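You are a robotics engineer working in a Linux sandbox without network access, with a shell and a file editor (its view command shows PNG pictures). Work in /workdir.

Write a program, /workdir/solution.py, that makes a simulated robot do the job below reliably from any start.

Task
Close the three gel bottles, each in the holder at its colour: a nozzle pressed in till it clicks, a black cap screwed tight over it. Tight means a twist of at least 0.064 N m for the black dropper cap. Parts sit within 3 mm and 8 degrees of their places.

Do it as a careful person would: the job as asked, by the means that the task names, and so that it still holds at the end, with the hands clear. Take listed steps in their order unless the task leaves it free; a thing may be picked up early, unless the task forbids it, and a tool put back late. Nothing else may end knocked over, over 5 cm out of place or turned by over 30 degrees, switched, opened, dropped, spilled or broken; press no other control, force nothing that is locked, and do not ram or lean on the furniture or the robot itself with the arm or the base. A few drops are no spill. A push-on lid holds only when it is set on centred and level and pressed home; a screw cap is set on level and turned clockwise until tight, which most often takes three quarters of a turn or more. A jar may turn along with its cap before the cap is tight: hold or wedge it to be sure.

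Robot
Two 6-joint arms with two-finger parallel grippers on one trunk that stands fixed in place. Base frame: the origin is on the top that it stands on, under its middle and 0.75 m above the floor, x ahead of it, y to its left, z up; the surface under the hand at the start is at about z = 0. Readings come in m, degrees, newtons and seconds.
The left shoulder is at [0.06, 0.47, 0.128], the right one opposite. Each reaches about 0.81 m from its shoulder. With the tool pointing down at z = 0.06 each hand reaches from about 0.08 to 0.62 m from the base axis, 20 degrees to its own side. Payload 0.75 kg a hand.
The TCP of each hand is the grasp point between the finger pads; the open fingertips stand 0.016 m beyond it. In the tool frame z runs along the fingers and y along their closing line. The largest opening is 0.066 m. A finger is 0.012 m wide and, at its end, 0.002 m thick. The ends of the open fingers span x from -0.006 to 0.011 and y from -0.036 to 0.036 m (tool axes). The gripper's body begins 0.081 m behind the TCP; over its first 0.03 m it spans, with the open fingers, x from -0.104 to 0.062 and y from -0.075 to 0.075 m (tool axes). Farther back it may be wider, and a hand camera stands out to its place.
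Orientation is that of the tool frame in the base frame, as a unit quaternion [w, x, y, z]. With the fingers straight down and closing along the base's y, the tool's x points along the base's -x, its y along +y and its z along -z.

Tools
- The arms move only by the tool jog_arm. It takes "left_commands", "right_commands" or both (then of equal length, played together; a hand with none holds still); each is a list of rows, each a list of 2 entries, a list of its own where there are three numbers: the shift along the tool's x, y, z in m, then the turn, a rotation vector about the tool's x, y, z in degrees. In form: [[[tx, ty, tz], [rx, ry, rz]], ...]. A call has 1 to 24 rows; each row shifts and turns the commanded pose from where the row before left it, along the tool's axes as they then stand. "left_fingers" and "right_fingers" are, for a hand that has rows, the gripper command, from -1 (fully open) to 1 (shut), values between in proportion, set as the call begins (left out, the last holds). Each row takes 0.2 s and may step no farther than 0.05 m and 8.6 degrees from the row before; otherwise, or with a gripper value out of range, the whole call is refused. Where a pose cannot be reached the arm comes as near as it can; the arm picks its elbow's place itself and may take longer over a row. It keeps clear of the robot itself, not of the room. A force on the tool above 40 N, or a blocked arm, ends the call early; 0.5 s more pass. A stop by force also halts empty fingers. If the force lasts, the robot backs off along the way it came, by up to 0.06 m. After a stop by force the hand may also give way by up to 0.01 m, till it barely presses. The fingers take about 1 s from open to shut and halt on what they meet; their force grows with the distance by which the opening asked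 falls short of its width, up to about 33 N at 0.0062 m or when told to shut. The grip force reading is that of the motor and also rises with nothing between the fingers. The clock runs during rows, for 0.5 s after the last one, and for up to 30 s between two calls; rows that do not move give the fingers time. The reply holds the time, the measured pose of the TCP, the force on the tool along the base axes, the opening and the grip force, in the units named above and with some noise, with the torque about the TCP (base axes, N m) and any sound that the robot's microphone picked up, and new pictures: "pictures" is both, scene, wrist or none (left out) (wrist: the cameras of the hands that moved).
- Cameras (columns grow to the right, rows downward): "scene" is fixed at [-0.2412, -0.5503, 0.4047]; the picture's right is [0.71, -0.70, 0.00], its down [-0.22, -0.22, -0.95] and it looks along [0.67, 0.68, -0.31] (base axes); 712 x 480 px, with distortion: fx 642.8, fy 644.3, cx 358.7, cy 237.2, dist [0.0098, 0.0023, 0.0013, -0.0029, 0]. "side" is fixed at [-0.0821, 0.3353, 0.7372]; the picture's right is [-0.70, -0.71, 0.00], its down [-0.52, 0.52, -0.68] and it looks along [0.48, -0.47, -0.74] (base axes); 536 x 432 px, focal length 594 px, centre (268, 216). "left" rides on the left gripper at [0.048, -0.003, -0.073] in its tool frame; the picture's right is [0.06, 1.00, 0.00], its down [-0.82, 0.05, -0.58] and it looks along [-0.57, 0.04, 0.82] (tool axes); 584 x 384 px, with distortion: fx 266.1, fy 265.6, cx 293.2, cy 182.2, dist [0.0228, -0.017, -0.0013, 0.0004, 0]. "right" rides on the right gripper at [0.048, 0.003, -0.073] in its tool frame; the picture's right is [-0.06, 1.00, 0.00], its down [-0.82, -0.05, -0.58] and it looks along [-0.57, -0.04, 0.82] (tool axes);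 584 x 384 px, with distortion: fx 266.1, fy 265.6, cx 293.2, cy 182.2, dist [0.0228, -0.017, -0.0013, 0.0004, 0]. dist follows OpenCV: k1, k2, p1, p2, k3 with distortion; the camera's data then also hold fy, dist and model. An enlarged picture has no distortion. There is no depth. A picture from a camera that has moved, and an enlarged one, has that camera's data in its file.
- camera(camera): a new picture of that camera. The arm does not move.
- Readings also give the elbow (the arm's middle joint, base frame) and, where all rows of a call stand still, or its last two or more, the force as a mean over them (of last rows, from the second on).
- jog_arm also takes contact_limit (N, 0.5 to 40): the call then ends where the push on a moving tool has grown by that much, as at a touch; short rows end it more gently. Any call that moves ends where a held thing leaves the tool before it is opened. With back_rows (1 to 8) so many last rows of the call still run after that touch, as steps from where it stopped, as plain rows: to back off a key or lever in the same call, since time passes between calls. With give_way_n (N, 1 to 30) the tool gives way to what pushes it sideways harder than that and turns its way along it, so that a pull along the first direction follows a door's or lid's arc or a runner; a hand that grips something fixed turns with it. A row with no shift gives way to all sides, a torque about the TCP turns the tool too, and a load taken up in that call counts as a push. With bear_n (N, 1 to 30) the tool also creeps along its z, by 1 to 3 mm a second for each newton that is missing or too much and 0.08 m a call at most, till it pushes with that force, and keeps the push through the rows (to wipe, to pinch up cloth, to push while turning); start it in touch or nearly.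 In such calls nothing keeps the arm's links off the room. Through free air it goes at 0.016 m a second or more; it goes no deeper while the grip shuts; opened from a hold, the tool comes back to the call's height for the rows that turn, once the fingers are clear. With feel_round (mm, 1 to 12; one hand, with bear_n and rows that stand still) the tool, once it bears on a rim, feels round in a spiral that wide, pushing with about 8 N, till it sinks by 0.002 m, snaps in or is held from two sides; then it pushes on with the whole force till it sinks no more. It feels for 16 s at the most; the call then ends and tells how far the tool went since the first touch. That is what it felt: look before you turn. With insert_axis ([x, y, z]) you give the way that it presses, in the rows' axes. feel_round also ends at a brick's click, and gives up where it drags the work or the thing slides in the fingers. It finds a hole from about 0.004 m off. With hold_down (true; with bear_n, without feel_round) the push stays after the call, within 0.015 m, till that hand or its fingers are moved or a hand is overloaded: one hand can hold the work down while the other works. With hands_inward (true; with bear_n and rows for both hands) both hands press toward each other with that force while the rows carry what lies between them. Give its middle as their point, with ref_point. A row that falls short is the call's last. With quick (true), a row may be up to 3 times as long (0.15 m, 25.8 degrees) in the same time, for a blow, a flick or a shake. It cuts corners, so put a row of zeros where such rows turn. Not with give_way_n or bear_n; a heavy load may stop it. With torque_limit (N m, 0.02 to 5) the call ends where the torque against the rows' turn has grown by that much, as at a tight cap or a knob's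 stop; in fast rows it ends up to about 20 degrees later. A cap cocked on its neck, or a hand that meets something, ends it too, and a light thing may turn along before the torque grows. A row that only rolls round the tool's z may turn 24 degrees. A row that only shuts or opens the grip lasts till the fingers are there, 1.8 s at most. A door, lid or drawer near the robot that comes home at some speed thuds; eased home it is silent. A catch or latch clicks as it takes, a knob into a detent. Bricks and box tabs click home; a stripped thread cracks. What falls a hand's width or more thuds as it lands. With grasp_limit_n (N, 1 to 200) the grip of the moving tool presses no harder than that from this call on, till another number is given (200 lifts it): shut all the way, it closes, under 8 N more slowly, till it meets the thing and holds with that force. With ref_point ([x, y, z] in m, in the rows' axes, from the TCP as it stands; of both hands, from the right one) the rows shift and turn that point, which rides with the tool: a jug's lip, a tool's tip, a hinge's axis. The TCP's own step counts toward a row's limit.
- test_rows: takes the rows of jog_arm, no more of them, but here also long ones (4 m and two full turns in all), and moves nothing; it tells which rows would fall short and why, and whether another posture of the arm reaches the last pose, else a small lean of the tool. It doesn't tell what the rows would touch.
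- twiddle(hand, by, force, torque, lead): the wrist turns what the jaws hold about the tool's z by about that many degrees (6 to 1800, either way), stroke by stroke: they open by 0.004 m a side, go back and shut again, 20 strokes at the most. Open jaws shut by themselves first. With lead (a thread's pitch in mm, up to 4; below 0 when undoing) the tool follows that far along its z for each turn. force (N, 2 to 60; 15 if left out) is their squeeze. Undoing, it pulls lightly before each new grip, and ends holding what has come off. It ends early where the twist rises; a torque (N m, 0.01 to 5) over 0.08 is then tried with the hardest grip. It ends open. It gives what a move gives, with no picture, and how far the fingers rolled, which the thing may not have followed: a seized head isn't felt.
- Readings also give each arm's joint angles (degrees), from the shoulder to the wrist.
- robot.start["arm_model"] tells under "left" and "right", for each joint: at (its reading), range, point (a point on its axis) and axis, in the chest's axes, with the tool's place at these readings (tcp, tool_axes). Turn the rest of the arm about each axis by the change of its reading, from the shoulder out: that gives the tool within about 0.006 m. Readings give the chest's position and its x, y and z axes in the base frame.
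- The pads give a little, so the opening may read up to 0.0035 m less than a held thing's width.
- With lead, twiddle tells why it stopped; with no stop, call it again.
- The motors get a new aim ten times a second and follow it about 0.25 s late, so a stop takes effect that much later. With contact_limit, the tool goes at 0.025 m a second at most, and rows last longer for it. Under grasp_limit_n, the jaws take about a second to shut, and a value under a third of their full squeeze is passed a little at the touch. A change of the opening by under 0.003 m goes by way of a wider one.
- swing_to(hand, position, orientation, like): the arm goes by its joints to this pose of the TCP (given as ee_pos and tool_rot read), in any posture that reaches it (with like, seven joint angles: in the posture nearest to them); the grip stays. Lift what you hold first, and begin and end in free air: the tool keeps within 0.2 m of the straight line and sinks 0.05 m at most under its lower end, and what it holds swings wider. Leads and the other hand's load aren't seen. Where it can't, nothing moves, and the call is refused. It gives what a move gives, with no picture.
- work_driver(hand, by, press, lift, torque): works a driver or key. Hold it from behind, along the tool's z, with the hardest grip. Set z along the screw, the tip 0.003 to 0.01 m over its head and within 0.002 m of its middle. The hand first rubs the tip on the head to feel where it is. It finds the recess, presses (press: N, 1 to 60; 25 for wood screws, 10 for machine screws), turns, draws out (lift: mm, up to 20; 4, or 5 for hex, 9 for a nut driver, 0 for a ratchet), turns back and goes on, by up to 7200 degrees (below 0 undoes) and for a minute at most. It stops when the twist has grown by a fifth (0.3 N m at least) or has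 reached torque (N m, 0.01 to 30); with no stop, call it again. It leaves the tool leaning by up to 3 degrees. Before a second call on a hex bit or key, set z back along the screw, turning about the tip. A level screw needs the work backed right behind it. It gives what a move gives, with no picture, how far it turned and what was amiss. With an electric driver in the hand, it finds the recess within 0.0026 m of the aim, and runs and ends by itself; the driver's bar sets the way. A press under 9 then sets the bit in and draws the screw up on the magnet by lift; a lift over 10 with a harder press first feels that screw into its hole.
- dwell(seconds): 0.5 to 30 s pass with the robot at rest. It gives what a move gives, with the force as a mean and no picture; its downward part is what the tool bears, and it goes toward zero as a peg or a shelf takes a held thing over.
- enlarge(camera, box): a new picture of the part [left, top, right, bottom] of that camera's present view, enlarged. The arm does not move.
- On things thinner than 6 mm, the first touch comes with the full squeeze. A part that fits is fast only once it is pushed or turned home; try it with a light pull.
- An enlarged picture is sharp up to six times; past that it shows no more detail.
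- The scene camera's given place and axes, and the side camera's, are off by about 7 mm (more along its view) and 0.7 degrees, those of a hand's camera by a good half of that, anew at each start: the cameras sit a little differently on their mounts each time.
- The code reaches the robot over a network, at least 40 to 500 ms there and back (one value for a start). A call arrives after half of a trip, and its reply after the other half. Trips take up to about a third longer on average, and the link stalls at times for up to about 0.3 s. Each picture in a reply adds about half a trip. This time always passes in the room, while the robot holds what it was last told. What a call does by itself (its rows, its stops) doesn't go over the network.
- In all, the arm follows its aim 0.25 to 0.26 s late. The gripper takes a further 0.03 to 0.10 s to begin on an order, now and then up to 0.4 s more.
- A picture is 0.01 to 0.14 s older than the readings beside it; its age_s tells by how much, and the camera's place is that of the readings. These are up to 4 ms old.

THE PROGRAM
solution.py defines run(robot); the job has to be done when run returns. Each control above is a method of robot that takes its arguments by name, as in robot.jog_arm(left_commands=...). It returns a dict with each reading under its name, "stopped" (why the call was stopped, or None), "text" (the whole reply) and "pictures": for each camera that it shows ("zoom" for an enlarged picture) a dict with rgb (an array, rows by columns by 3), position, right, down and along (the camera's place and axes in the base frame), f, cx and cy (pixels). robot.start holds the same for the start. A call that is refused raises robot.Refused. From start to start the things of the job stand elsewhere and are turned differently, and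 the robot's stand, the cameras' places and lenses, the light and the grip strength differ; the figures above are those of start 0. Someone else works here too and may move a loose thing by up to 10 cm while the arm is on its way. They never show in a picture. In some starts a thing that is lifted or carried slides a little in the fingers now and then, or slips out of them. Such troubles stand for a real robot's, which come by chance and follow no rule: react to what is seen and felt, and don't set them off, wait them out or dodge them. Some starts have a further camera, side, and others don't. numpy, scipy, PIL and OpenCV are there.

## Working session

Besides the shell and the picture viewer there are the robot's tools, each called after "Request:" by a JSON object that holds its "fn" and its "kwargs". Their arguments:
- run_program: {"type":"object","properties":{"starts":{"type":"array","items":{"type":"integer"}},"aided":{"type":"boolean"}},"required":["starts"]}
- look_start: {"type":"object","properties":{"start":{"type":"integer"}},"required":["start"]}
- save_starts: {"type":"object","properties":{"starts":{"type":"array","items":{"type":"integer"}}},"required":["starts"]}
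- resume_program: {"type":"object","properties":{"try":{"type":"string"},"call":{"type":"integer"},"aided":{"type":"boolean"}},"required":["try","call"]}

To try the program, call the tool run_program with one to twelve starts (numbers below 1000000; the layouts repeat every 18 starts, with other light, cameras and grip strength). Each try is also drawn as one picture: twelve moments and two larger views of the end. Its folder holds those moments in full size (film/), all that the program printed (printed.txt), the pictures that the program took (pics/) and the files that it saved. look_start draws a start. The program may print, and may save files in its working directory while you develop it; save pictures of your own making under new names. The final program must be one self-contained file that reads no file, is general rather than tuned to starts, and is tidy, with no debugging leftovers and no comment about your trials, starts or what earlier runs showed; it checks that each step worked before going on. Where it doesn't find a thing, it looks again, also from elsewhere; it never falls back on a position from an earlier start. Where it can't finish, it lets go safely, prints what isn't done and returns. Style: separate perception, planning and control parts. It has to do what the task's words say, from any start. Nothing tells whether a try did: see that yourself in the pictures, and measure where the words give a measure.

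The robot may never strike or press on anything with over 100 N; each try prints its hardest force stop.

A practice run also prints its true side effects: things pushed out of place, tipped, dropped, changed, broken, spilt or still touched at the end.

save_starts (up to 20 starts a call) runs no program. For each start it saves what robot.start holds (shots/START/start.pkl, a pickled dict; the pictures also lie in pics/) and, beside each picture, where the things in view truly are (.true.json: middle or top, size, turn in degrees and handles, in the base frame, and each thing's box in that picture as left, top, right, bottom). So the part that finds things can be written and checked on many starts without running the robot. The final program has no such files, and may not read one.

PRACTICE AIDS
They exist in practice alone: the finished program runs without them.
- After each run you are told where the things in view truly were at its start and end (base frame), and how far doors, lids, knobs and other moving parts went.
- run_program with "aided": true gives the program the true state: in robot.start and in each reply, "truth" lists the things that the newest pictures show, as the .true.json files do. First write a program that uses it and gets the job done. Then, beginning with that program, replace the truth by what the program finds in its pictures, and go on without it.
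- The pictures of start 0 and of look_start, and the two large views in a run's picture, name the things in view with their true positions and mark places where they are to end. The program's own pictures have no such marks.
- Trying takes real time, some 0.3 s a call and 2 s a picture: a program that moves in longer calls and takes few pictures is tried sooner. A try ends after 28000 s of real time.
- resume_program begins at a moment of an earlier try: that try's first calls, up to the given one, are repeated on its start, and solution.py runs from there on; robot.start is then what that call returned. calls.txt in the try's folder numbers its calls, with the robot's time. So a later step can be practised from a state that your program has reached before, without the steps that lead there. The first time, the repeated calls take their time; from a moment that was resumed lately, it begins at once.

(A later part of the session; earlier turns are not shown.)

View /workdir/dev/m.png

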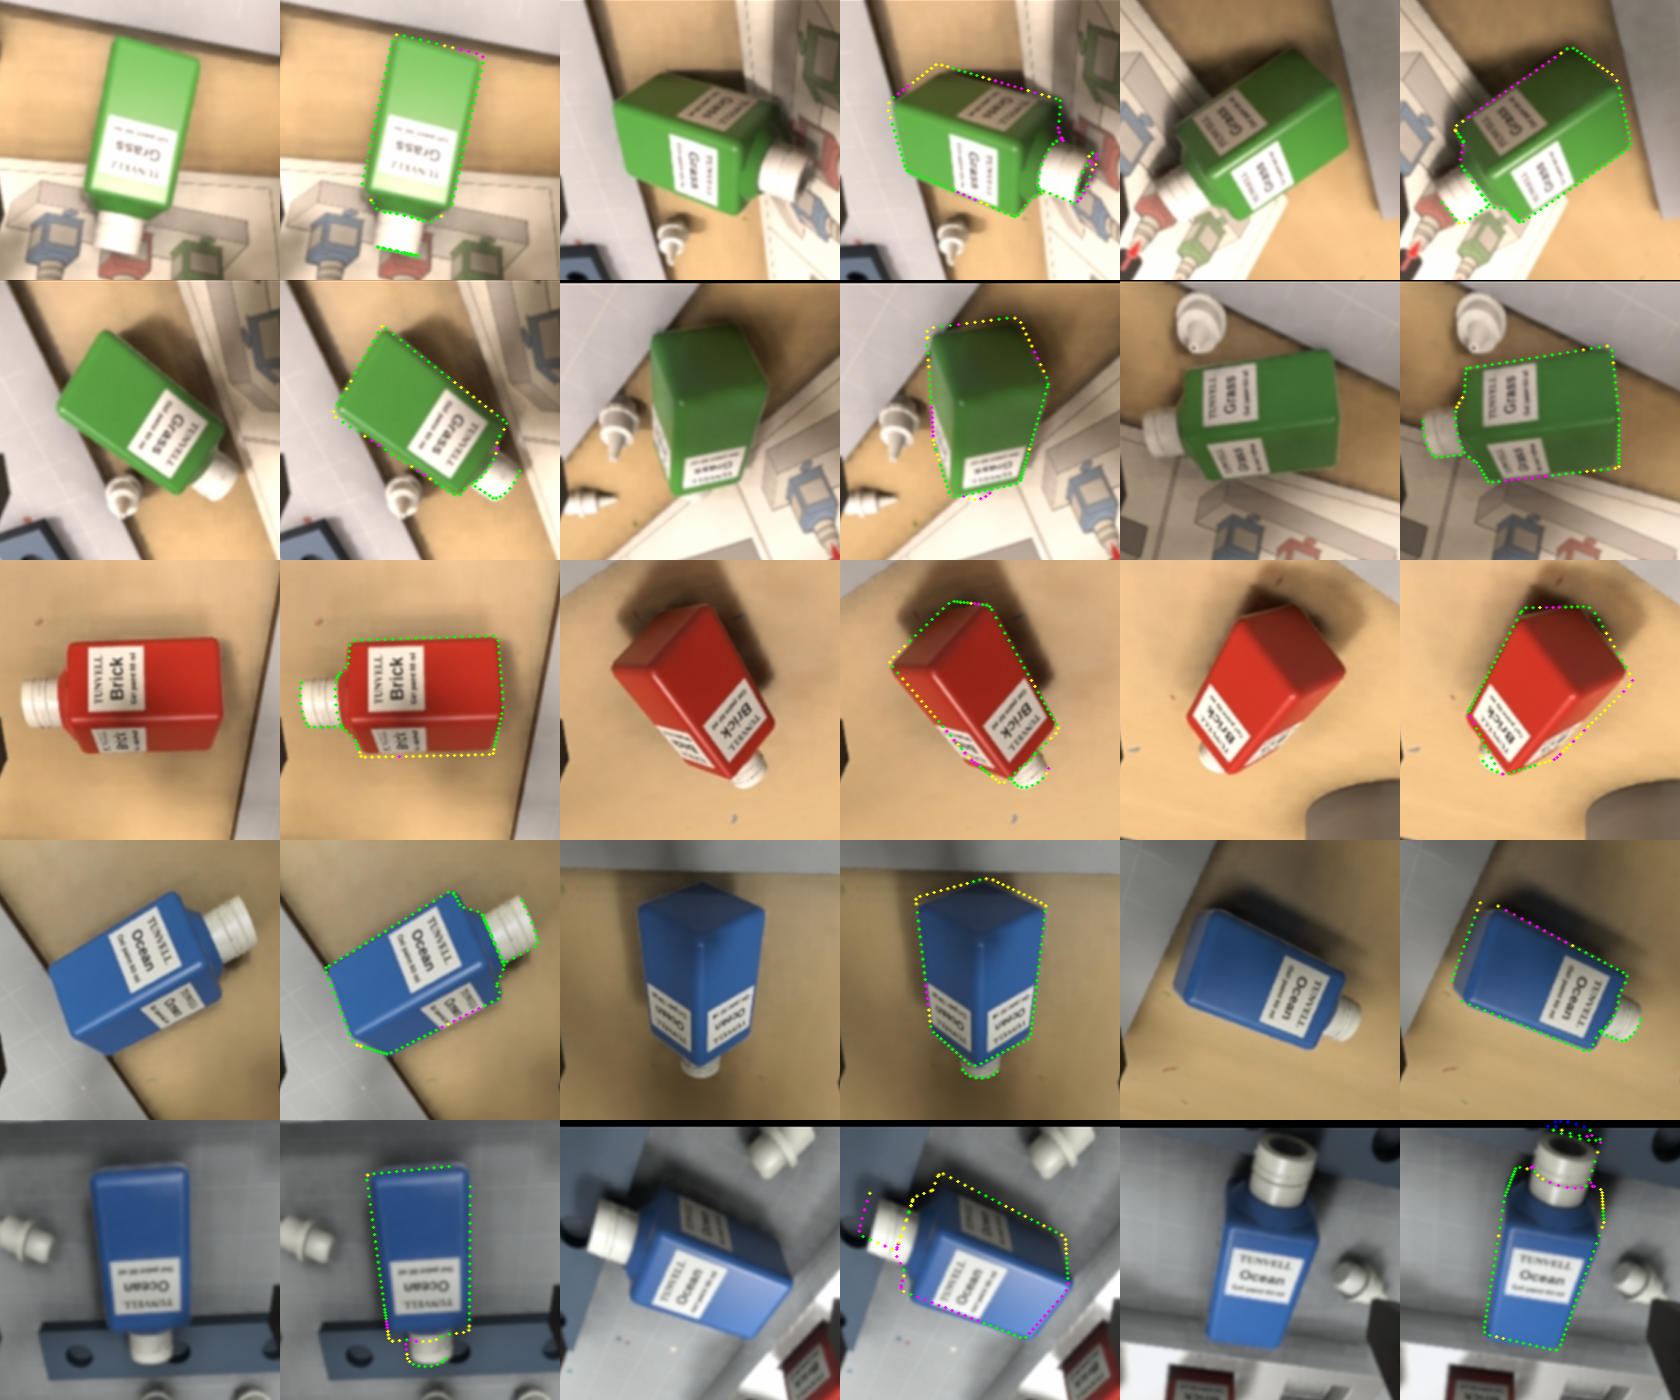

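```bash
cd /workdir && ls && wc -l dev/src/* && ls runs | tail -30
```

```text
dev
pics
runs
shots
solution.py
start0
   176 dev/src/00_head.py
   305 dev/src/10_things.py
   723 dev/src/20_perception.py
   349 dev/src/30_planning.py
   200 dev/src/40_control.py
   476 dev/src/50_job.py
  2229 total
012_start233
013_start227
014_start227
015_start361
015_start363
015_start367
015_start370
015_start371
015_start374
016_start367
016_start370
016_start371
017_start720
017_start723
017_start727
017_start730
017_start731
017_start734
019_start901
019_start902
019_start904
019_start905
019_start906
019_start908
019_start909
019_start912
019_start913
019_start914
019_start915
019_start916
```

```bash
cd /workdir && cat dev/src/00_head.py dev/src/10_things.py
```

```text
"""Close three gel bottles: stand each in its pocket, click a nozzle in, screw a cap on.

Parts of this file: geometry, perception, planning, control, and the job that ties them together.
Lengths are in metres and angles in radians unless a name says otherwise.
"""
import copy
import itertools
from collections import Counter
from dataclasses import dataclass, field, replace

import cv2
import numpy as np
from scipy import ndimage
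from scipy.spatial.transform import Rotation

cv2.setNumThreads(1)

MM = 1e-3
DEG = np.pi / 180
SIDES = ("left", "right")
COLOURS = ("red", "green", "blue")


# ======================================================================================
# Geometry
# ======================================================================================

UP = np.array([0.0, 0.0, 1.0])
DOWN = np.diag([-1.0, 1.0, -1.0])


def unit(v):
    return v / np.maximum(np.linalg.norm(v, axis=-1, keepdims=True), 1e-12)


def turn(vector):
    """Rotation matrices of rotation vectors."""
    vector = np.asarray(vector, float)
    return Rotation.from_rotvec(vector.reshape(-1, 3)).as_matrix().reshape(vector.shape[:-1] + (3, 3))


def turn_vector(matrix):
    return Rotation.from_matrix(matrix).as_rotvec()


def about(axis, angle):
    """Rotation matrices about the x, y or z axis (0, 1, 2)."""
    angle = np.asarray(angle, float)
    i, j = (axis + 1) % 3, (axis + 2) % 3
    out = np.zeros(angle.shape + (3, 3))
    out[..., axis, axis] = 1
    out[..., i, i] = out[..., j, j] = np.cos(angle)
    out[..., j, i] = np.sin(angle)
    out[..., i, j] = -out[..., j, i]
    return out


def frame(rotation=np.eye(3), position=(0, 0, 0)):
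    """Homogeneous transforms; both arguments may be stacks."""
    rotation, position = np.asarray(rotation, float), np.asarray(position, float)
    out = np.zeros(np.broadcast_shapes(rotation.shape[:-2], position.shape[:-1]) + (4, 4))
    out[..., :3, :3] = rotation
    out[..., :3, 3] = position
    out[..., 3, 3] = 1
    return out


def level_frame(x, y, z, yaw=0.0):
    return frame(about(2, yaw), (x, y, z))


def inverse(pose):
    back = np.swapaxes(pose[..., :3, :3], -1, -2)
    return frame(back, -(back @ pose[..., :3, 3, None])[..., 0])


def apply(pose, points):
    """Points carried by a pose, or by each pose of a stack."""
    points = np.asarray(points, float)
    if pose.ndim == 2:
        return points @ pose[:3, :3].T + pose[:3, 3]
    return points @ np.swapaxes(pose[..., :3, :3], -1, -2) + pose[..., None, :3, 3]


def shifted(pose, offset):
    out = pose.copy()
    out[..., :3, 3] += offset
    return out


def nudged(pose, step, centre=None):
    """A pose shifted by step[:3] and turned by step[3:] about a centre (base axes)."""
    centre = pose[:3, 3] if centre is None else centre
    rotation = turn(step[3:])
    return frame(rotation @ pose[:3, :3], centre + rotation @ (pose[:3, 3] - centre) + step[:3])


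def difference(pose, base):
    """The step that nudges base into pose."""
    return np.r_[pose[:3, 3] - base[:3, 3], turn_vector(pose[:3, :3] @ base[:3, :3].T)]


def heading(pose):
    return np.arctan2(pose[1, 0], pose[0, 0])


def lean(pose):
    """Angle between a pose's z axis and the vertical."""
    return np.arccos(np.clip(pose[..., 2, 2], -1, 1))


def wrap(angle, period=2 * np.pi):
    return (angle + period / 2) % period - period / 2


def align(a, b):
    """The least rotation that takes direction a to direction b."""
    normal = np.cross(a, b)
    return turn(unit(normal) * np.arctan2(np.linalg.norm(normal), a @ b))


class Chain:
    """Kinematics of one arm: waist, shoulder, elbow and a three-joint wrist."""

    JOINTS = [0, 1, 3, 4, 5, 6]

    def __init__(self, start, side):
        model = start["arm_model"][side]
        chest = frame(np.array(start["chest axes"]).T, start["chest position"])
        points = apply(chest, np.array(model["point"])[self.JOINTS])
        at = np.array(model["at"])[self.JOINTS] * DEG
        self.limits = np.array(model["range"])[self.JOINTS] * DEG
        self.sign = np.sign(model["axis"][0][2])
        self.shoulder = points[1]
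        self.upper = about(1, -at[1]) @ about(2, -self.sign * at[0]) @ (points[2] - points[1]) * (1, 0, 1)
        self.fore = np.linalg.norm(points[4] - points[2])
        self.hand = np.linalg.norm(apply(chest, model["tcp"]) - points[4])

    def links(self, q):
        """Tool pose, elbow, wrist and joint axes at the joint angles q (one set or a stack)."""
        q = np.asarray(q, float)
        waist = about(2, self.sign * q[..., 0])
        upper = waist @ about(1, q[..., 1])
        fore = upper @ about(1, q[..., 2])
        roll = fore @ about(2, self.sign * q[..., 3])
        tool = roll @ about(1, q[..., 4]) @ about(2, self.sign * q[..., 5])
        elbow = self.shoulder + upper @ self.upper
        wrist = elbow + fore[..., 2] * self.fore
        axes = np.stack([self.sign * waist[..., 2], waist[..., 1], waist[..., 1],
                         self.sign * fore[..., 2], roll[..., 1], self.sign * tool[..., 2]], -2)
        return frame(tool, wrist + tool[..., 2] * self.hand), elbow, wrist, axes

    def pose(self, q):
        return self.links(q)[0]

    def jacobian(self, q, point):
        """How a point that rides on the tool moves with each joint."""
        _, elbow, wrist, axes = self.links(q)
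        return np.cross(axes, point - np.array([self.shoulder, self.shoulder, elbow, wrist, wrist, wrist])).T

    def joints(self, pose):
        """Joint angles for tool poses, elbow up and wrist bent down; NaN where out of reach."""
        wrist = pose[..., :3, 3] - pose[..., :3, 2] * self.hand - self.shoulder
        azimuth = np.arctan2(wrist[..., 1], wrist[..., 0])
        span, upper = np.linalg.norm(wrist, axis=-1), np.linalg.norm(self.upper)
        offset = np.arctan2(self.upper[0], self.upper[2])
        with np.errstate(invalid="ignore"):
            bend = np.arccos((span ** 2 - upper ** 2 - self.fore ** 2) / (2 * upper * self.fore))
        rise = np.arctan2(self.fore * np.sin(bend), upper + self.fore * np.cos(bend))
        shoulder = np.arccos(wrist[..., 2] / span) - rise - offset
        elbow = bend + offset
        rest = about(1, -shoulder - elbow) @ about(2, -azimuth) @ pose[..., :3, :3]
        return np.stack([self.sign * azimuth, shoulder, elbow,
                         self.sign * np.arctan2(rest[..., 1, 2], rest[..., 0, 2]),
                         np.arccos(np.clip(rest[..., 2, 2], -1, 1)),
                         self.sign * np.arctan2(rest[..., 2, 1], -rest[..., 2, 0])], -1)


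# ======================================================================================
# The things of the job
# ======================================================================================

BOARD_SIZE, BOARD_TOP = (0.5, 0.26), 0.009
RACK_SIZE, RACK_TOP, RACK_AHEAD = (0.132, 0.027), 0.021, 0.080
RACK_HOLES, RACK_FLOOR = (-0.048, 0.0, 0.048), 0.012
HOLDER_SIZE, HOLDER_TOP = (0.192, 0.064), 0.035
POCKET_ALONG = {"green": -0.062, "red": 0.0, "blue": 0.062}
POCKET_ACROSS, POCKET_WIDTH, POCKET_FLOOR = 0.0037, 0.0363, 0.015
DOT_ACROSS, DOT_RADIUS = -0.0234, 0.0065
LEAFLET_SIZE, LEAFLET_FOOT, LEAFLET_SLOPE = (0.42, 0.297), 0.007, 60 * DEG

# How a surface looks: brightness of a wall, extra brightness when it faces up, strength of its colour.
WHITE, BLACK, PAINT, BORE = (0.6, 0.4, 0), (0.05, 0, 0), (0.55, 0, 1), (0.3, 0, 0)
BACKGROUND = (0.58, 0, 0)

# Weights of red, green and blue that bring out a step in brightness or in a colour.
BRIGHT = np.array([0.2, 0.3, 0.5])
TINT = {"red": np.array([0.25, -0.6, 0]), "green": np.array([-0.6, 0.25, 0]),
        "blue": np.array([-0.6, 0, 0.25]), None: np.zeros(3)}
GREY_ON_WOOD = np.array([-0.45, 0.08, 0.62])
ANY_STEP = np.zeros(3)


def ring(z, half_x, half_y=None, corner=None, centre=(0, 0)):
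    """Corners of a level circle or rounded rectangle, anticlockwise."""
    half_y = half_x if half_y is None else half_y
    corner = half_x if corner is None else corner
    angle = (np.arange(32) + 0.5) * np.pi / 16
    way = np.c_[np.cos(angle), np.sin(angle)]
    flat = np.sign(way) * (half_x - corner, half_y - corner) + way * corner * 1.003 + centre
    return np.c_[flat, np.full(32, z)]


def rectangle(z, size, centre=(0, 0)):
    return np.c_[np.array([(-1, -1), (1, -1), (1, 1), (-1, 1)]) * size / 2 + centre, np.full(4, z)]


def along(corners, spacing):
    """Evenly spaced points on a line through corners, with their tangents and the stretch they lie on."""
    steps = np.diff(corners, axis=0)
    ends = np.r_[0, np.cumsum(np.linalg.norm(steps, axis=1))]
    count = max(1, round(ends[-1] / spacing))
    at = (np.arange(count) + 0.5) * ends[-1] / count
    stretch = np.searchsorted(ends, at) - 1
    tangents = unit(steps[stretch])
    return corners[stretch] + tangents * (at - ends[stretch])[:, None], tangents, stretch


@dataclass
class Edges:
    """Points on a model's edges, with the colour step from the right of each edge to its left (zero: any step)."""
    points: np.ndarray
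    tangents: np.ndarray
    steps: np.ndarray

    def __getitem__(self, chosen):
        return Edges(self.points[chosen], self.tangents[chosen], self.steps[chosen])

    def __add__(self, other):
        return Edges(np.vstack([self.points, other.points]), np.vstack([self.tangents, other.tangents]),
                     np.vstack([self.steps, other.steps]))

    @property
    def strengths(self):
        return np.where(self.steps.any(1), np.linalg.norm(self.steps, axis=1), 0.6)

    def contrast(self, steps):
        """How much of the steps seen at these points is of the kind expected."""
        return np.where(self.steps.any(1), (steps * unit(self.steps)).sum(-1), np.linalg.norm(steps, axis=-1))


def outline(corners, spacing, step, closed=True):
    points, tangents, _ = along(np.vstack([corners, corners[:1]]) if closed else corners, spacing)
    return Edges(points, tangents, np.tile(step, (len(points), 1)))


class Solid:
    """A union of convex pieces, each spanned by two rings, that can predict its edges in a picture."""

    def __init__(self, spacing, pieces):
        self.looks = np.array([look for _, _, look in pieces] + [BACKGROUND])
        self.corners = np.array([np.vstack(piece[:2]) for piece in pieces])
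        normals, offsets, samples = [], [], []
        for index, (low, high, _) in enumerate(pieces):
            walls = unit(np.cross(np.roll(low, -1, 0) - low, high - low))
            normals.append(np.vstack([walls, -UP, UP]))
            offsets.append(np.r_[(walls * low).sum(1), -low[0, 2], high[0, 2]])
            first = index * (len(low) + 2)
            for lid, corners in enumerate((low, high), len(low)):
                points, tangents, wall = along(np.vstack([corners, corners[:1]]), spacing)
                samples += [(*sample, first + k, first + lid, True) for *sample, k in zip(points, tangents, wall)]
            for k in range(len(low)):
                points, tangents, _ = along(np.array([low[k], high[k]]), spacing)
                samples += [(*sample, first + k, first + (k - 1) % len(low), False)
                            for sample in zip(points, tangents)]
        self.normals, self.offsets = np.array(normals, np.float32), np.array(offsets, np.float32)
        self.points, self.tangents, self.face_a, self.face_b, self.sharp = map(np.array, zip(*samples))

    def cast(self, eye, targets, up):
        """For rays from the eye to targets: the share of the way to the first hit, and how the hit looks."""
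        rates = self.normals @ (targets - eye).T.astype(np.float32)
        room = (self.offsets - self.normals @ eye - 0.03 * MM).astype(np.float32)
        with np.errstate(divide="ignore", invalid="ignore"):
            shares = room[..., None] / rates
        entries = np.where(rates < 0, shares, -np.inf)
        entry = entries.max(1)
        entry[entry > np.where(rates > 0, shares, np.inf).min(1)] = np.inf
        piece, ray = entry.argmin(0), np.arange(len(targets))
        facing = np.maximum(self.normals[piece, entries[piece, :, ray].argmax(1)] @ up, 0)
        look = self.looks[np.where(np.isfinite(entry[piece, ray]), piece, -1)]
        return entry[piece, ray], np.c_[look[:, 0] + look[:, 1] * facing, look[:, 2]]

    def contours(self, eye, up):
        """The edges that show from a place, whatever the light; eye and up are given in the solid's frame."""
        front = (self.normals @ eye > self.offsets).ravel()
        a, b = front[self.face_a], front[self.face_b]
        chosen = np.flatnonzero(np.where(self.sharp, a | b, a != b))
        chosen = chosen[self.cast(eye, self.points[chosen], up)[0] > 0.997]
        chosen = chosen[np.abs((unit(eye - self.points[chosen]) * self.tangents[chosen]).sum(1)) < 0.95]
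        return Edges(self.points[chosen], self.tangents[chosen], np.zeros((len(chosen), 3)))

    def edges(self, eye, up, colour):
        """The contours that stand out under a light from above."""
        edges = self.contours(eye, up)
        across = 0.3 * MM * unit(np.cross(eye - edges.points, edges.tangents))
        left, right = np.split(self.cast(eye, np.vstack([edges.points + across, edges.points - across]), up)[1], 2)
        step, size = left - right, np.abs(left - right) @ (1, 0.5)
        edges.steps = (step[:, :1] * BRIGHT + step[:, 1:] * TINT[colour]) / np.maximum(size, 0.4)[:, None]
        return edges[size > 0.15]


def turned(look, *sections):
    """Pieces of a round body from sections (low z, low radius, high z, high radius) in millimetres."""
    return [(ring(z0 * MM, r0 * MM), ring(z1 * MM, r1 * MM), look) for z0, r0, z1, r1 in sections]


def block(look, z0, z1, half_x, half_y, corner):
    return [(*(ring(z * MM, half_x * MM, half_y * MM, corner * MM) for z in (z0, z1)), look)]


@dataclass(eq=False)
class Kind:
    """A sort of part. Its frame has the origin under its foot and z along its axis."""
    name: str
    solid: Solid
    length: float
    radius: float
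    bulk: float             # height of the middle of its bulk
    seat: float             # height of its foot over the bottle's, once it is in place
    mouth: float            # how far above its seat it enters the close fit
    loose: float            # how far above its seat it rests before it is fastened
    detail: float           # size of the smallest feature that tells where it is
    sure: float             # score above which a fit needs no second opinion
    width: float            # where the fingers hold it
    held_openings: tuple    # the range in which the opening reads in a sound grip
    squeeze: float          # newtons
    grip_heights: tuple     # for a grip along its axis, and for one from the side
    lying: float            # its tilt when it lies on a flat floor
    rights_itself: float    # a tilt at which it may be let go and still comes to stand
    square: bool = False


def nozzle_pieces(z):
    return turned(WHITE, (z, 5, z + 2.5, 6.2), (z + 2.5, 6.2, z + 9, 6.2), (z + 9, 8.75, z + 11.5, 8.75),
                  (z + 11.5, 7, z + 20, 7), (z + 20, 3.8, z + 32, 1.6))


BOTTLE_PIECES = block(PAINT, 0, 56, 17, 17, 3) + turned(PAINT, (56, 16, 62, 10.5)) + turned(WHITE, (62, 9.5, 76, 9.5))
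BOTTLE = Kind(
    "bottle", Solid(3 * MM, BOTTLE_PIECES + turned(BORE, (70, 6.5, 76.1, 6.5))),
    length=76 * MM, radius=17 * MM, bulk=30 * MM, seat=0.0, mouth=20 * MM, loose=0.0, detail=2 * MM, sure=0.8,
    width=34 * MM, held_openings=(30 * MM, 37 * MM), squeeze=20, grip_heights=(44 * MM, 34 * MM),
    lying=90 * DEG, rights_itself=0.0, square=True)
NOZZLE = Kind(
    "nozzle", Solid(1.5 * MM, nozzle_pieces(0)),
    length=32 * MM, radius=8.75 * MM, bulk=13 * MM, seat=67 * MM, mouth=9 * MM, loose=5 * MM, detail=1 * MM, sure=0.68,
    width=14 * MM, held_openings=(10.5 * MM, 18 * MM), squeeze=200, grip_heights=(18.8 * MM, 18.4 * MM),
    lying=101.6 * DEG, rights_itself=8 * DEG)
CAP = Kind(
    "cap", Solid(2.2 * MM, turned(BLACK, (0, 12.9, 24, 12.9), (24, 12.9, 26.5, 12), (26.5, 12, 28, 10),
                                  (28, 8.3, 41.5, 7.3), (41.5, 7.3, 43, 6))),
    length=43 * MM, radius=12.9 * MM, bulk=17 * MM, seat=63 * MM, mouth=15 * MM, loose=4 * MM, detail=1.8 * MM,
    sure=0.92, width=25.8 * MM, held_openings=(22 * MM, 28 * MM), squeeze=20, grip_heights=(12 * MM, 14 * MM),
    lying=90 * DEG, rights_itself=0.0)
KINDS = (BOTTLE, NOZZLE, CAP)
NOZZLE_HOLE = outline(ring(NOZZLE.length, 0.7 * MM), 0.25 * MM, -1.5 * BRIGHT)
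BOTTLE_WITH_NOZZLE = replace(BOTTLE, solid=Solid(2 * MM, BOTTLE_PIECES + nozzle_pieces(NOZZLE.seat / MM)))


@dataclass(eq=False)
class Part:
    kind: Kind
    colour: str
    pose: np.ndarray
    score: float = 0.0
    sunk: float = 0.0       # how much of it, from the foot up, is hidden in something else
    shaded: bool = False    # a nozzle in the hand's shadow, darker or brighter than what is around it

    @property
    def middle(self):
        return apply(self.pose, UP * self.kind.bulk)

    @property
    def upright(self):
        return lean(self.pose) < 8 * DEG

    def edges(self, view, pose):
        """Its edges in a view, were it at a pose."""
        eye, up, solid = apply(inverse(pose), view.eye), pose[2, :3], self.kind.solid
        edges = solid.contours(eye, up) if self.shaded else solid.edges(eye, up, self.colour)
        if self.shaded and unit(eye - UP * NOZZLE.length)[2] > 0.6:
            edges = edges + NOZZLE_HOLE
        return edges[edges.points[:, 2] >= self.sunk]

    def __str__(self):
        return f"{self.colour} {self.kind.name}" if self.colour else self.kind.name


@dataclass
class Scene:
    """What is known of the room. The fixtures' frames lie on the table, z up."""
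    holder: np.ndarray
    board: np.ndarray = None
    leaflet: np.ndarray = None
    loose: list = field(default_factory=list)
    stacks: dict = field(default_factory=lambda: {colour: [] for colour in COLOURS})
    vacant: list = field(default_factory=list)      # places where a part was looked for in vain
    blocked: list = field(default_factory=list)     # places where a part could not be put down

    @property
    def parts(self):
        return sum(self.stacks.values(), self.loose)

    def seat(self, kind, colour):
        """Where a part belongs in the stack of a colour."""
        if kind is BOTTLE:
            return self.holder @ level_frame(POCKET_ALONG[colour], POCKET_ACROSS, POCKET_FLOOR)
        return shifted(self.stacks[colour][0].pose, UP * kind.seat)

    def lacking(self, kind):
        """The colours whose stack is ready for a part of this kind."""
        return [colour for colour, stack in self.stacks.items() if len(stack) == KINDS.index(kind)]

    def seated(self, part):
        """The colour of the stack on which a loose part already stands, if any."""
        for colour in self.lacking(part.kind):
            x, y, z = apply(inverse(self.seat(part.kind, colour)), part.pose[:3, 3])
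            if part.colour in (None, colour) and part.upright and np.hypot(x, y) < 6 * MM and abs(z) < 10 * MM:
                return colour
        return None

    def missing(self, held=None):
        """Kind, colour and number of the parts whose places are not known."""
        known = [(part.kind, part.colour) for part in self.parts + [held] if part]
        needed = [(BOTTLE, colour, 1) for colour in COLOURS] + [(CAP, None, 3), (NOZZLE, None, 3)]
        return [(kind, colour, count - known.count((kind, colour))) for kind, colour, count in needed
                if known.count((kind, colour)) < count]

    def move_holder(self, pose):
        for part in sum(self.stacks.values(), []):
            part.pose = pose @ inverse(self.holder) @ part.pose
        self.holder = pose

    def floor(self, point):
        """Height of what an upright part would stand on at a point."""
        x, y, _ = apply(inverse(self.holder), point)
        if abs(x) < HOLDER_SIZE[0] / 2 and abs(y) < HOLDER_SIZE[1] / 2:
            gaps = np.abs(x - np.array(list(POCKET_ALONG.values()))).min(), abs(y - POCKET_ACROSS)
            return POCKET_FLOOR if max(gaps) < POCKET_WIDTH / 2 else HOLDER_TOP
        x, y, _ = apply(inverse(self.board), point)
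        if np.hypot(np.abs(x - np.array(RACK_HOLES)).min(), y - RACK_AHEAD) < 5 * MM:
            return RACK_FLOOR
        if abs(x) < RACK_SIZE[0] / 2 and abs(y - RACK_AHEAD) < RACK_SIZE[1] / 2:
            return RACK_TOP
        return BOARD_TOP if abs(x) < BOARD_SIZE[0] / 2 and abs(y) < BOARD_SIZE[1] / 2 else 0.0


LEAFLET_FACE = frame(about(0, LEAFLET_SLOPE), (0, 0, LEAFLET_FOOT))
LEAFLET_CORNERS = apply(LEAFLET_FACE, rectangle(0, LEAFLET_SIZE, (0, LEAFLET_SIZE[1] / 2)))

FIXTURE_EDGES = {
    "holder": sum((outline(rectangle(HOLDER_TOP, (POCKET_WIDTH,) * 2, (x, POCKET_ACROSS)), 4 * MM, -BRIGHT)
                   + outline(ring(HOLDER_TOP, DOT_RADIUS, centre=(x, DOT_ACROSS)), 2.5 * MM, TINT[colour])
                   for colour, x in POCKET_ALONG.items()),
                  outline(rectangle(HOLDER_TOP, HOLDER_SIZE), 4 * MM, ANY_STEP)),
    "board": sum((outline(ring(RACK_TOP, 6.8 * MM, centre=(x, RACK_AHEAD)), 4 * MM, -BRIGHT) for x in RACK_HOLES),
                 outline(rectangle(BOARD_TOP, BOARD_SIZE), 8 * MM, GREY_ON_WOOD)),
    "leaflet": outline(LEAFLET_CORNERS[[3, 0, 1, 2]], 12 * MM, BRIGHT, closed=False),
}

# One finger in the tool frame, y counted outward from the fingertip: the corners that outline it in
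# the hand's camera, and rectangles (z, x from, x to, y from, y to) that enclose it.
FINGER_OUTLINE = np.array([(-19.5, 4.7, -36), (-1.7, 0, 15.6), (8.2, 0, 15.6), (8.2, 2, 15.6), (13.4, 12.8, -10)]) * MM
FINGER_SECTIONS = np.array([(15.6, -2, 8.2, 0, 2), (-10, -11, 13.4, 2.3, 13), (-45, -23, 24, 5.5, 27),
                            (-70, -23, 24, 7, 27)]) * MM
WIDE_OPEN = 0.066
GRIP_DEPTH = 11.6 * MM      # a held part's axis crosses the fingers this far beyond the TCP


def finger(points, opening, side):
    return (points + (0, opening / 2, 0)) * (1, side, 1)
```

```bash
cd /workdir && sed -n 1,420p dev/src/20_perception.py
```

```text
# ======================================================================================
# Perception
# ======================================================================================

def tool_reading(reply, side):
    w, x, y, z = reply[f"{side}_tool_rot"]
    return frame(Rotation.from_quat([x, y, z, w]).as_matrix(), reply[f"{side}_ee_pos"])


def rigid(pose):
    return frame(Rotation.from_matrix(pose[:3, :3]).as_matrix(), pose[:3, 3])


class View:
    """A hand camera's picture. Its pose starts as the stated one and is corrected by an ArmModel."""

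    def __init__(self, reply, side):
        picture = reply["pictures"][side]
        self.side, self.opening = side, reply[f"{side}_opening"]
        self.image = cv2.GaussianBlur(np.asarray(picture["rgb"], np.float32), (0, 0), 0.7)
        self.focal = np.array([picture["f"], picture.get("fy", picture["f"])])
        self.centre = np.array([picture["cx"], picture["cy"]]) - 0.5
        self.distortion = picture.get("dist", np.zeros(5))
        self.stated = rigid(frame(np.array([picture[axis] for axis in ("right", "down", "along")]).T,
                                  picture["position"]))
        self.stated_mount = inverse(tool_reading(reply, side)) @ self.stated
        self.pose, self.tool, self.joints = self.stated, None, None
        self.clear = np.ones(self.image.shape[:2], np.uint8)

    @property
    def eye(self):
        return self.pose[:3, 3]

    def moved(self, pose):
        """The same picture, taken to be seen from another pose."""
        other = copy.copy(self)
        other.pose = pose
        return other

    def distort(self, flat):
        k1, k2, p1, p2 = self.distortion[:4]
        x, y = flat[..., 0], flat[..., 1]
        r2 = np.minimum(x * x + y * y, 2.2)
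        gain = 1 + r2 * (k1 + k2 * r2)
        return np.stack([x * (gain + 2 * p1 * y) + p2 * (r2 + 2 * x * x),
                         y * (gain + 2 * p2 * x) + p1 * (r2 + 2 * y * y)], -1)

    def project(self, points):
        local = (points - self.eye) @ self.pose[:3, :3]
        return self.distort(local[..., :2] / np.maximum(local[..., 2:], 1e-3)) * self.focal + self.centre

    def on_plane(self, pixels, z):
        flat = seen = (np.asarray(pixels, float) - self.centre) / self.focal
        for _ in range(3):
            flat = flat + seen - self.distort(flat)
        rays = np.concatenate([flat, np.ones_like(flat[..., :1])], -1) @ self.pose[:3, :3].T
        return self.eye + rays * (z - self.eye[2]) / np.minimum(rays[..., 2:], -0.05)

    def scale(self, point):
        """Pixels per metre at a point."""
        return self.focal[0] / max((point - self.eye) @ self.pose[:3, 2], 0.02)

    def slopes(self, points, normals):
        """How far points move along picture normals for each metre that they move in the room."""
        local = (points - self.eye) @ self.pose[:3, :3]
        depth, across = np.maximum(local[:, 2:], 1e-3), normals * self.focal
        return (np.c_[across, -(across * local[:, :2] / depth).sum(1)] / depth) @ self.pose[:3, :3].T

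    def sample(self, layer, pixels):
        """Values of a layer at a table of pixels; zero outside the picture."""
        return cv2.remap(layer, pixels.astype(np.float32), None, cv2.INTER_LINEAR)

    def sees(self, pixels):
        column, row = np.moveaxis(np.rint(np.clip(pixels, -1, 1e4)).astype(int), -1, 0)
        rows, columns = self.clear.shape
        inside = (column > 0) & (column < columns - 1) & (row > 0) & (row < rows - 1)
        return inside & (self.clear[row * inside, column * inside] > 0)

    def cover(self, layer, points, margin=0):
        """Clear the part of a layer that the convex hull of some points hides."""
        hull = cv2.convexHull(np.int32(np.clip(self.project(points), -2e4, 2e4)))
        cv2.fillConvexPoly(layer, hull, 0)
        if margin:
            cv2.polylines(layer, [hull], True, 0, 2 * margin)

    def without(self, hulls, margin=2):
        """The same picture, with what these convex hulls hide left out."""
        other = copy.copy(self)
        other.clear = self.clear.copy()
        for points in hulls:
            self.cover(other.clear, points, margin)
        return other

    def edge_pixels(self, pose, edges):
        """Where edges lie in the picture, and the normals that point to their right."""
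        points = apply(pose, edges.points)
        pixels = self.project(points)
        way = unit(self.project(points + 1e-4 * edges.tangents @ pose[:3, :3].T) - pixels)
        return pixels, np.c_[-way[:, 1], way[:, 0]]


@dataclass
class Matches:
    """Model points, and for each the line in a picture that it should lie on."""
    points: np.ndarray
    pixels: np.ndarray
    normals: np.ndarray
    weights: np.ndarray
    reach: float

    def errors(self, view, pose):
        return ((view.project(apply(pose, self.points)) - self.pixels) * self.normals).sum(1)

    def equations(self, view, pose, centre):
        """Normal equations for a step (see nudged) of the model about a centre."""
        points, errors = apply(pose, self.points), self.errors(view, pose)
        slopes = view.slopes(points, self.normals)
        rows = np.c_[slopes, np.cross(points - centre, slopes)]
        weighted = rows.T * (self.weights / (1 + (4 * errors / self.reach) ** 2) ** 1.5 / 0.6 ** 2)
        return weighted @ rows, weighted @ errors


def match(view, pose, edges, reach):
    """Look across each edge, up to reach pixels either way, for the colour step that it should show."""
    pixels, normals = view.edge_pixels(pose, edges)
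    offsets = np.arange(-reach - 1, reach + 1.01, 0.5)
    seen = view.sees(pixels)
    pixels, normals, edges = pixels[seen], normals[seen], edges[seen]
    if not seen.any():
        return Matches(edges.points, pixels, normals, np.zeros(0), reach)
    lines = pixels[:, None] + offsets[:, None] * normals[:, None]
    colours = view.sample(view.image, lines)
    drop = edges.contrast(((colours[:, :-2] - colours[:, 2:]) / (colours.mean(1, keepdims=True) + 10))
                          .swapaxes(0, 1)).T * edges.strengths[:, None]
    before, here, after, offsets = drop[:, :-2], drop[:, 1:-1], drop[:, 2:], offsets[2:-2]
    peaks = (here >= before) & (here > after) & (here > 0.01) & view.sees(lines[:, 2:-2])
    merit = peaks * np.sqrt(np.abs(here)) * np.exp(-1.4 * (offsets / reach) ** 2)
    best = np.arange(len(pixels)), merit.argmax(1)
    bend = np.minimum(before - 2 * here + after, -1e-9)[best]
    offset = peaks[best] * (offsets[best[1]] + 0.25 * (before - after)[best] / bend)
    weights = peaks[best] * np.minimum(1, here[best] / 0.05)
    return Matches(edges.points, pixels + offset[:, None] * normals, normals, weights, reach)


def support(view, pose, edges, width, shifts=np.zeros((1, 3))):
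    """How well a picture bears out edges, for each shift of the model: (sum of agreement, sum of weight)."""
    if not len(edges.points):
        return np.zeros((2, len(shifts)))
    points = apply(pose, edges.points)
    pixels = view.project(points + shifts[:, None])
    across = view.edge_pixels(pose, edges)[1] * max(1.0, width * view.scale(points.mean(0)))
    left, right = view.sample(view.image, pixels - across), view.sample(view.image, pixels + across)
    contrast = edges.contrast((left - right) / (left + right + 20))
    weights = view.sees(pixels) * edges.strengths
    return np.array([(np.tanh(contrast / 0.07) * weights).sum(1), weights.sum(1)])


def spread(shift, tilt, rise=None, spin=None):
    """Weights that hold a fitted pose near its first guess, from the deviations that are expected."""
    deviations = [shift, shift, shift if rise is None else rise, tilt, tilt, tilt if spin is None else spin]
    return np.diag(np.array(deviations) ** -2.0)


def fit(pose, centre, edges_in, views, firmness, reaches):
    """Move a model till its edges lie on those in the pictures. Reaches are in metres, from wide to fine."""
    first, pivot = pose @ frame(position=centre), frame(position=centre)
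    for reach in reaches:
        found = [match(view, pose, edges_in(view, pose), max(2.0, reach * view.scale(apply(pose, centre))))
                 for view in views]
        for _ in range(3):
            normal, pull = firmness.copy(), firmness @ difference(pose @ pivot, first)
            for view, matches in zip(views, found):
                more_normal, more_pull = matches.equations(view, pose, apply(pose, centre))
                normal, pull = normal + more_normal, pull + more_pull
            pose = nudged(pose, -np.linalg.solve(normal, pull), apply(pose, centre))
    return pose


# --------------------------------------------------------------------------------------
# Where the hands truly are
# --------------------------------------------------------------------------------------

FINGER_CORNERS = np.array([(x, y, z) for z, *span in FINGER_SECTIONS for x in span[:2] for y in span[2:]])


def finger_edges(opening):
    return sum((outline(finger(FINGER_OUTLINE, opening, side)[k:k + 2], 2 * MM, side * BRIGHT, closed=False)
                for side in (1, -1) for k in (0, 1, 3)), Edges(*np.zeros((3, 0, 3))))


class ArmModel:
    """Tells where a hand and its camera truly are from the motors' readings.

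    The errors are an offset for each joint and the sag of shoulder, elbow and wrist under their load.
    """

    ERROR_SPREAD = np.array([0.7, 0.7, 0.7, 2, 2, 4, 0.5, 0.5, 0.3]) * DEG
    MOUNT_SPREAD = np.array([4 * MM] * 3 + [0.4 * DEG] * 3)

    def __init__(self, start, side):
        self.chain = Chain(start, side)
        self.errors, self.mount_error = np.zeros(9), np.zeros(6)
        self.stated_mount = View(start, side).stated_mount

    @property
    def mount(self):
        return nudged(self.stated_mount, self.mount_error)

    def misreading(self, q, errors):
        tool, elbow, wrist, axes = self.chain.links(q)
        load = 0.4 * tool[..., :3, 3] + 0.6 * wrist
        levers = [(np.cross(UP, load - pivot) * axes[..., joint, :]).sum(-1) / usual
                  for joint, pivot, usual in ((1, self.chain.shoulder, 0.3), (2, elbow, 0.25), (4, wrist, 0.08))]
        sag = errors[..., 6:] * (np.stack(levers, -1) - (1, 1, 0))
        return errors[..., :6] + sag @ np.eye(6)[[1, 2, 4]]

    def true_joints(self, q):
        return q + self.misreading(q, self.errors)

    def pose(self, q):
        return self.chain.pose(self.true_joints(q))

    def joints(self, pose):
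        """The readings at which the tool truly has a pose; NaN where it is out of reach."""
        true = self.chain.joints(pose)
        return true - self.misreading(true - self.errors[:6], self.errors)

    def camera_slopes(self, q):
        """How the camera's pose changes with the errors and the mount's error."""
        errors = self.errors + 1e-5 * np.eye(9)
        tool = self.pose(q)
        cameras = list(self.chain.pose(q + self.misreading(q, errors)) @ self.mount)
        cameras += [tool @ nudged(self.mount, 1e-5 * step) for step in np.eye(6)]
        return np.array([difference(camera, tool @ self.mount) for camera in cameras]).T / 1e-5

    def place(self, view):
        """Give a view its true pose and leave the fingers out of it."""
        view.joints = self.chain.joints(view.stated @ inverse(self.stated_mount))
        view.tool = self.pose(view.joints)
        view.pose = view.tool @ self.mount
        view.clear[:] = 1
        for side in (1, -1):
            view.cover(view.clear, apply(view.tool, finger(FINGER_CORNERS, view.opening, side)), 3)
        return view

    def find_mount(self, views):
        """Fit the camera's place on the hand to the open fingers, which stay put while the room passes by."""
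        self.stated_mount = rigid(np.mean([view.stated_mount for view in views], 0))
        still = views[0].moved(self.stated_mount)
        still.image = np.median([view.image for view in views], 0).astype(np.float32)
        still.clear = np.ones_like(still.clear)
        edges, eye = finger_edges(WIDE_OPEN), self.stated_mount[:3, 3]
        shifts = lattice(15 * MM, 15 * MM, 2.5 * MM)
        hand = frame(position=shifts[support(still, np.eye(4), edges, 2 * MM, shifts)[0].argmax()])
        hand = fit(hand, eye, lambda *_: edges, [still], spread(5 * MM, 0.4 * DEG), np.array([3, 2, 1, 0.5]) * MM)
        self.mount_error = difference(inverse(hand) @ self.stated_mount, self.stated_mount)
        return match(still.moved(self.mount), np.eye(4), edges, 2)


def lattice(across, up, spacing):
    """Shifts on a grid that spans so far either way."""
    flat, rise = (np.arange(-int(span / spacing + 1e-6), span / spacing + 1e-6) * spacing for span in (across, up))
    return np.stack(np.meshgrid(flat, flat, rise), -1).reshape(-1, 3)


class Calibration:
    """Adjusts both arm models and the fixtures' places together, so that all the pictures agree."""

    WOBBLE = np.array([0.3 * MM] * 3 + [0.05 * DEG] * 3)
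    FLAT = [0, 1, 5]

    def __init__(self, models, views):
        self.models, self.views, self.places = models, views, {}
        self.wobble = np.zeros((len(views), 6))
        self.fingers = {side: model.find_mount([view for view in views if view.side == side])
                        for side, model in models.items()}
        for view in views:
            models[view.side].place(view)

    def step(self, sightings):
        """One Gauss-Newton step. sightings holds, for each view, a dict of Matches by fixture."""
        names, arms = list(self.places), list(self.models.values())
        first_place = 15 * len(arms)
        first_view = first_place + 3 * len(names)
        values = np.concatenate([np.r_[arm.errors, arm.mount_error] for arm in arms]
                                + [np.zeros(3 * len(names)), self.wobble.ravel()])
        firmness = np.concatenate([ArmModel.ERROR_SPREAD, ArmModel.MOUNT_SPREAD] * len(arms)
                                  + [np.ones(3 * len(names))] + [self.WOBBLE] * len(self.views)) ** -2.0
        normal, pull = np.diag(firmness), firmness * values

        def add(equations, slopes):
            normal[:] += slopes.T @ equations[0] @ slopes
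            pull[:] += slopes.T @ equations[1]

        for index, (view, sighting) in enumerate(zip(self.views, sightings)):
            model, camera = self.models[view.side], np.zeros((6, len(values)))
            camera[:, 15 * arms.index(model):][:, :15] = model.camera_slopes(view.joints)
            camera[:, first_view + 6 * index:][:, :6] = np.eye(6)
            for name, matches in sighting.items():
                slopes, column = -camera, first_place + 3 * names.index(name)
                slopes[self.FLAT, column + np.arange(3)] = 1
                slopes[:3, column + 2] = np.cross(UP, view.eye - self.places[name][:3, 3])
                add(matches.equations(view, self.places[name], view.eye), slopes)
        for index, (side, model) in enumerate(self.models.items()):
            view = next(view for view in self.views if view.side == side).moved(model.mount)
            add(self.fingers[side].equations(view, np.eye(4), view.eye), -np.eye(6, len(values), 15 * index + 9))

        values = values - np.linalg.solve(normal, pull)
        for model, own in zip(arms, values[:first_place].reshape(-1, 15)):
            model.errors, model.mount_error = own[:9], own[9:]
        for name, own in zip(names, values[first_place:first_view].reshape(-1, 3)):
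            self.places[name] = nudged(self.places[name], own @ np.eye(6)[self.FLAT])
        self.wobble = values[first_view:].reshape(-1, 6)
        for view, wobble in zip(self.views, self.wobble):
            model = self.models[view.side]
            view.pose = nudged(model.pose(view.joints) @ model.mount, wobble)

    def sight(self, reaches):
        return [{name: match(view, self.places[name], FIXTURE_EDGES[name], reach) for name, reach in reaches.items()}
                for view in self.views]

    def solve(self):
        """The scene's fixtures, or None if the pictures cannot be made to agree."""
        pairs = holder_dots(self.views)
        if not pairs:
            return None
        self.places["holder"] = pairs[0].holder
        for reach in (200, 60, 20, 8):
            self.step([{"holder": dot_matches([pair for pair in pairs if pair.view is view], reach)}
                       for view in self.views])
        for reach in (8, 6, 4, 3):
            self.step(self.sight({"holder": reach}))
        self.places["board"] = find_board(self.views)
        for reach in (12, 10, 8, 6, 4, 3, 2.5, 2, 2):
            self.step(self.sight({"holder": min(reach, 4), "board": reach}))
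        if self.agreement() < 0.6:
            return None
        return Scene(self.places["holder"], self.places["board"], find_leaflet(self.views, self.places["board"]))

    def agreement(self):
        """The least share of a fixture's edges that lie where they should, among the views that show much of it."""
        shares = [np.mean((np.abs(matches.errors(view, self.places[name])) < 1) & (matches.weights > 0))
                  for view, sighting in zip(self.views, self.sight({"holder": 2, "board": 2}))
                  for name, matches in sighting.items() if len(matches.points) > 60]
        return np.percentile(shares, 15) if shares else 0.0


# --------------------------------------------------------------------------------------
# Fixtures
# --------------------------------------------------------------------------------------

def painted(image):
    """Masks of the red, green and blue pixels."""
    hue, strength, value = cv2.split(cv2.cvtColor(image, cv2.COLOR_RGB2HSV))
    return {"red": ((hue < 16) | (hue > 335)) & (strength > 0.27) & (value > 55),
            "green": (hue > 75) & (hue < 160) & (strength > 0.22) & (value > 35),
            "blue": (hue > 198) & (hue < 240) & (strength > 0.27) & (value > 45)}


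@dataclass
class DotPair:
    view: View
    holder: np.ndarray
    points: np.ndarray
    pixels: np.ndarray


def holder_dots(views):
    """Pairs of coloured dots, spaced as on the holder, that agree on where it stands."""
    pairs = []
    for view in views:
        dots = []
        for colour, mask in painted(view.image).items():
            _, _, stats, centres = cv2.connectedComponentsWithStats(mask * view.clear)
            for (_, _, width, height, count), pixel in zip(stats[1:], centres[1:]):
                if count > max(12, 0.55 * width * height):
                    spot, right, below = view.on_plane(pixel + np.array([(0, 0), (1, 0), (0, 1)]), HOLDER_TOP)
                    area = count * np.linalg.norm(np.cross(right - spot, below - spot))
                    if 0.45 < area / (np.pi * DOT_RADIUS ** 2) < 1.7:
                        dots.append((np.array([POCKET_ALONG[colour], DOT_ACROSS, HOLDER_TOP]), pixel, spot))
        for pair in itertools.combinations(dots, 2):
            points, pixels, spots = map(np.array, zip(*pair))
            span = points[1, 0] - points[0, 0]
            if span and abs(np.linalg.norm(spots[1] - spots[0]) / abs(span) - 1) < 0.13:
                way = (spots[1] - spots[0]) / span
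                rotation = about(2, np.arctan2(way[1], way[0]))
                pairs.append(DotPair(view, frame(rotation, spots.mean(0) - rotation @ points.mean(0)), points, pixels))

    def agree(a, b):
        step = difference(a.holder, b.holder)
        return np.linalg.norm(step[:3]) < 0.05 and abs(step[5]) < 15 * DEG

    return max(([pair] + [other for other in pairs if other is not pair and agree(pair, other)] for pair in pairs),
               key=len, default=[])


def dot_matches(pairs, reach):
    points = np.reshape([pair.points for pair in pairs], (-1, 3)).repeat(2, 0)
    pixels = np.reshape([pair.pixels for pair in pairs], (-1, 2)).repeat(2, 0)
    return Matches(points, pixels, np.tile(np.eye(2), (2 * len(pairs), 1)), np.ones(len(points)), reach)


CELL = 4 * MM
GROUND = np.stack(np.meshgrid(np.arange(-0.04, 0.68, CELL), np.arange(-0.52, 0.52, CELL), [0.0], indexing="ij"),
                  -1)[:, :, 0]


def vote(views, layers, points, doubt=0.5):
    """The mean of each view's layer at a table of points, over the views that see them."""
    total, count = 0.0, doubt
    for view, layer in zip(views, layers):
        pixels = view.project(points)
        seen = view.sees(pixels).reshape(points.shape[:2] + (1,) * (layer.ndim - 2))
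        total, count = total + view.sample(layer, pixels) * seen, count + seen
    return np.float32(total / count)


def greyness(view):
```

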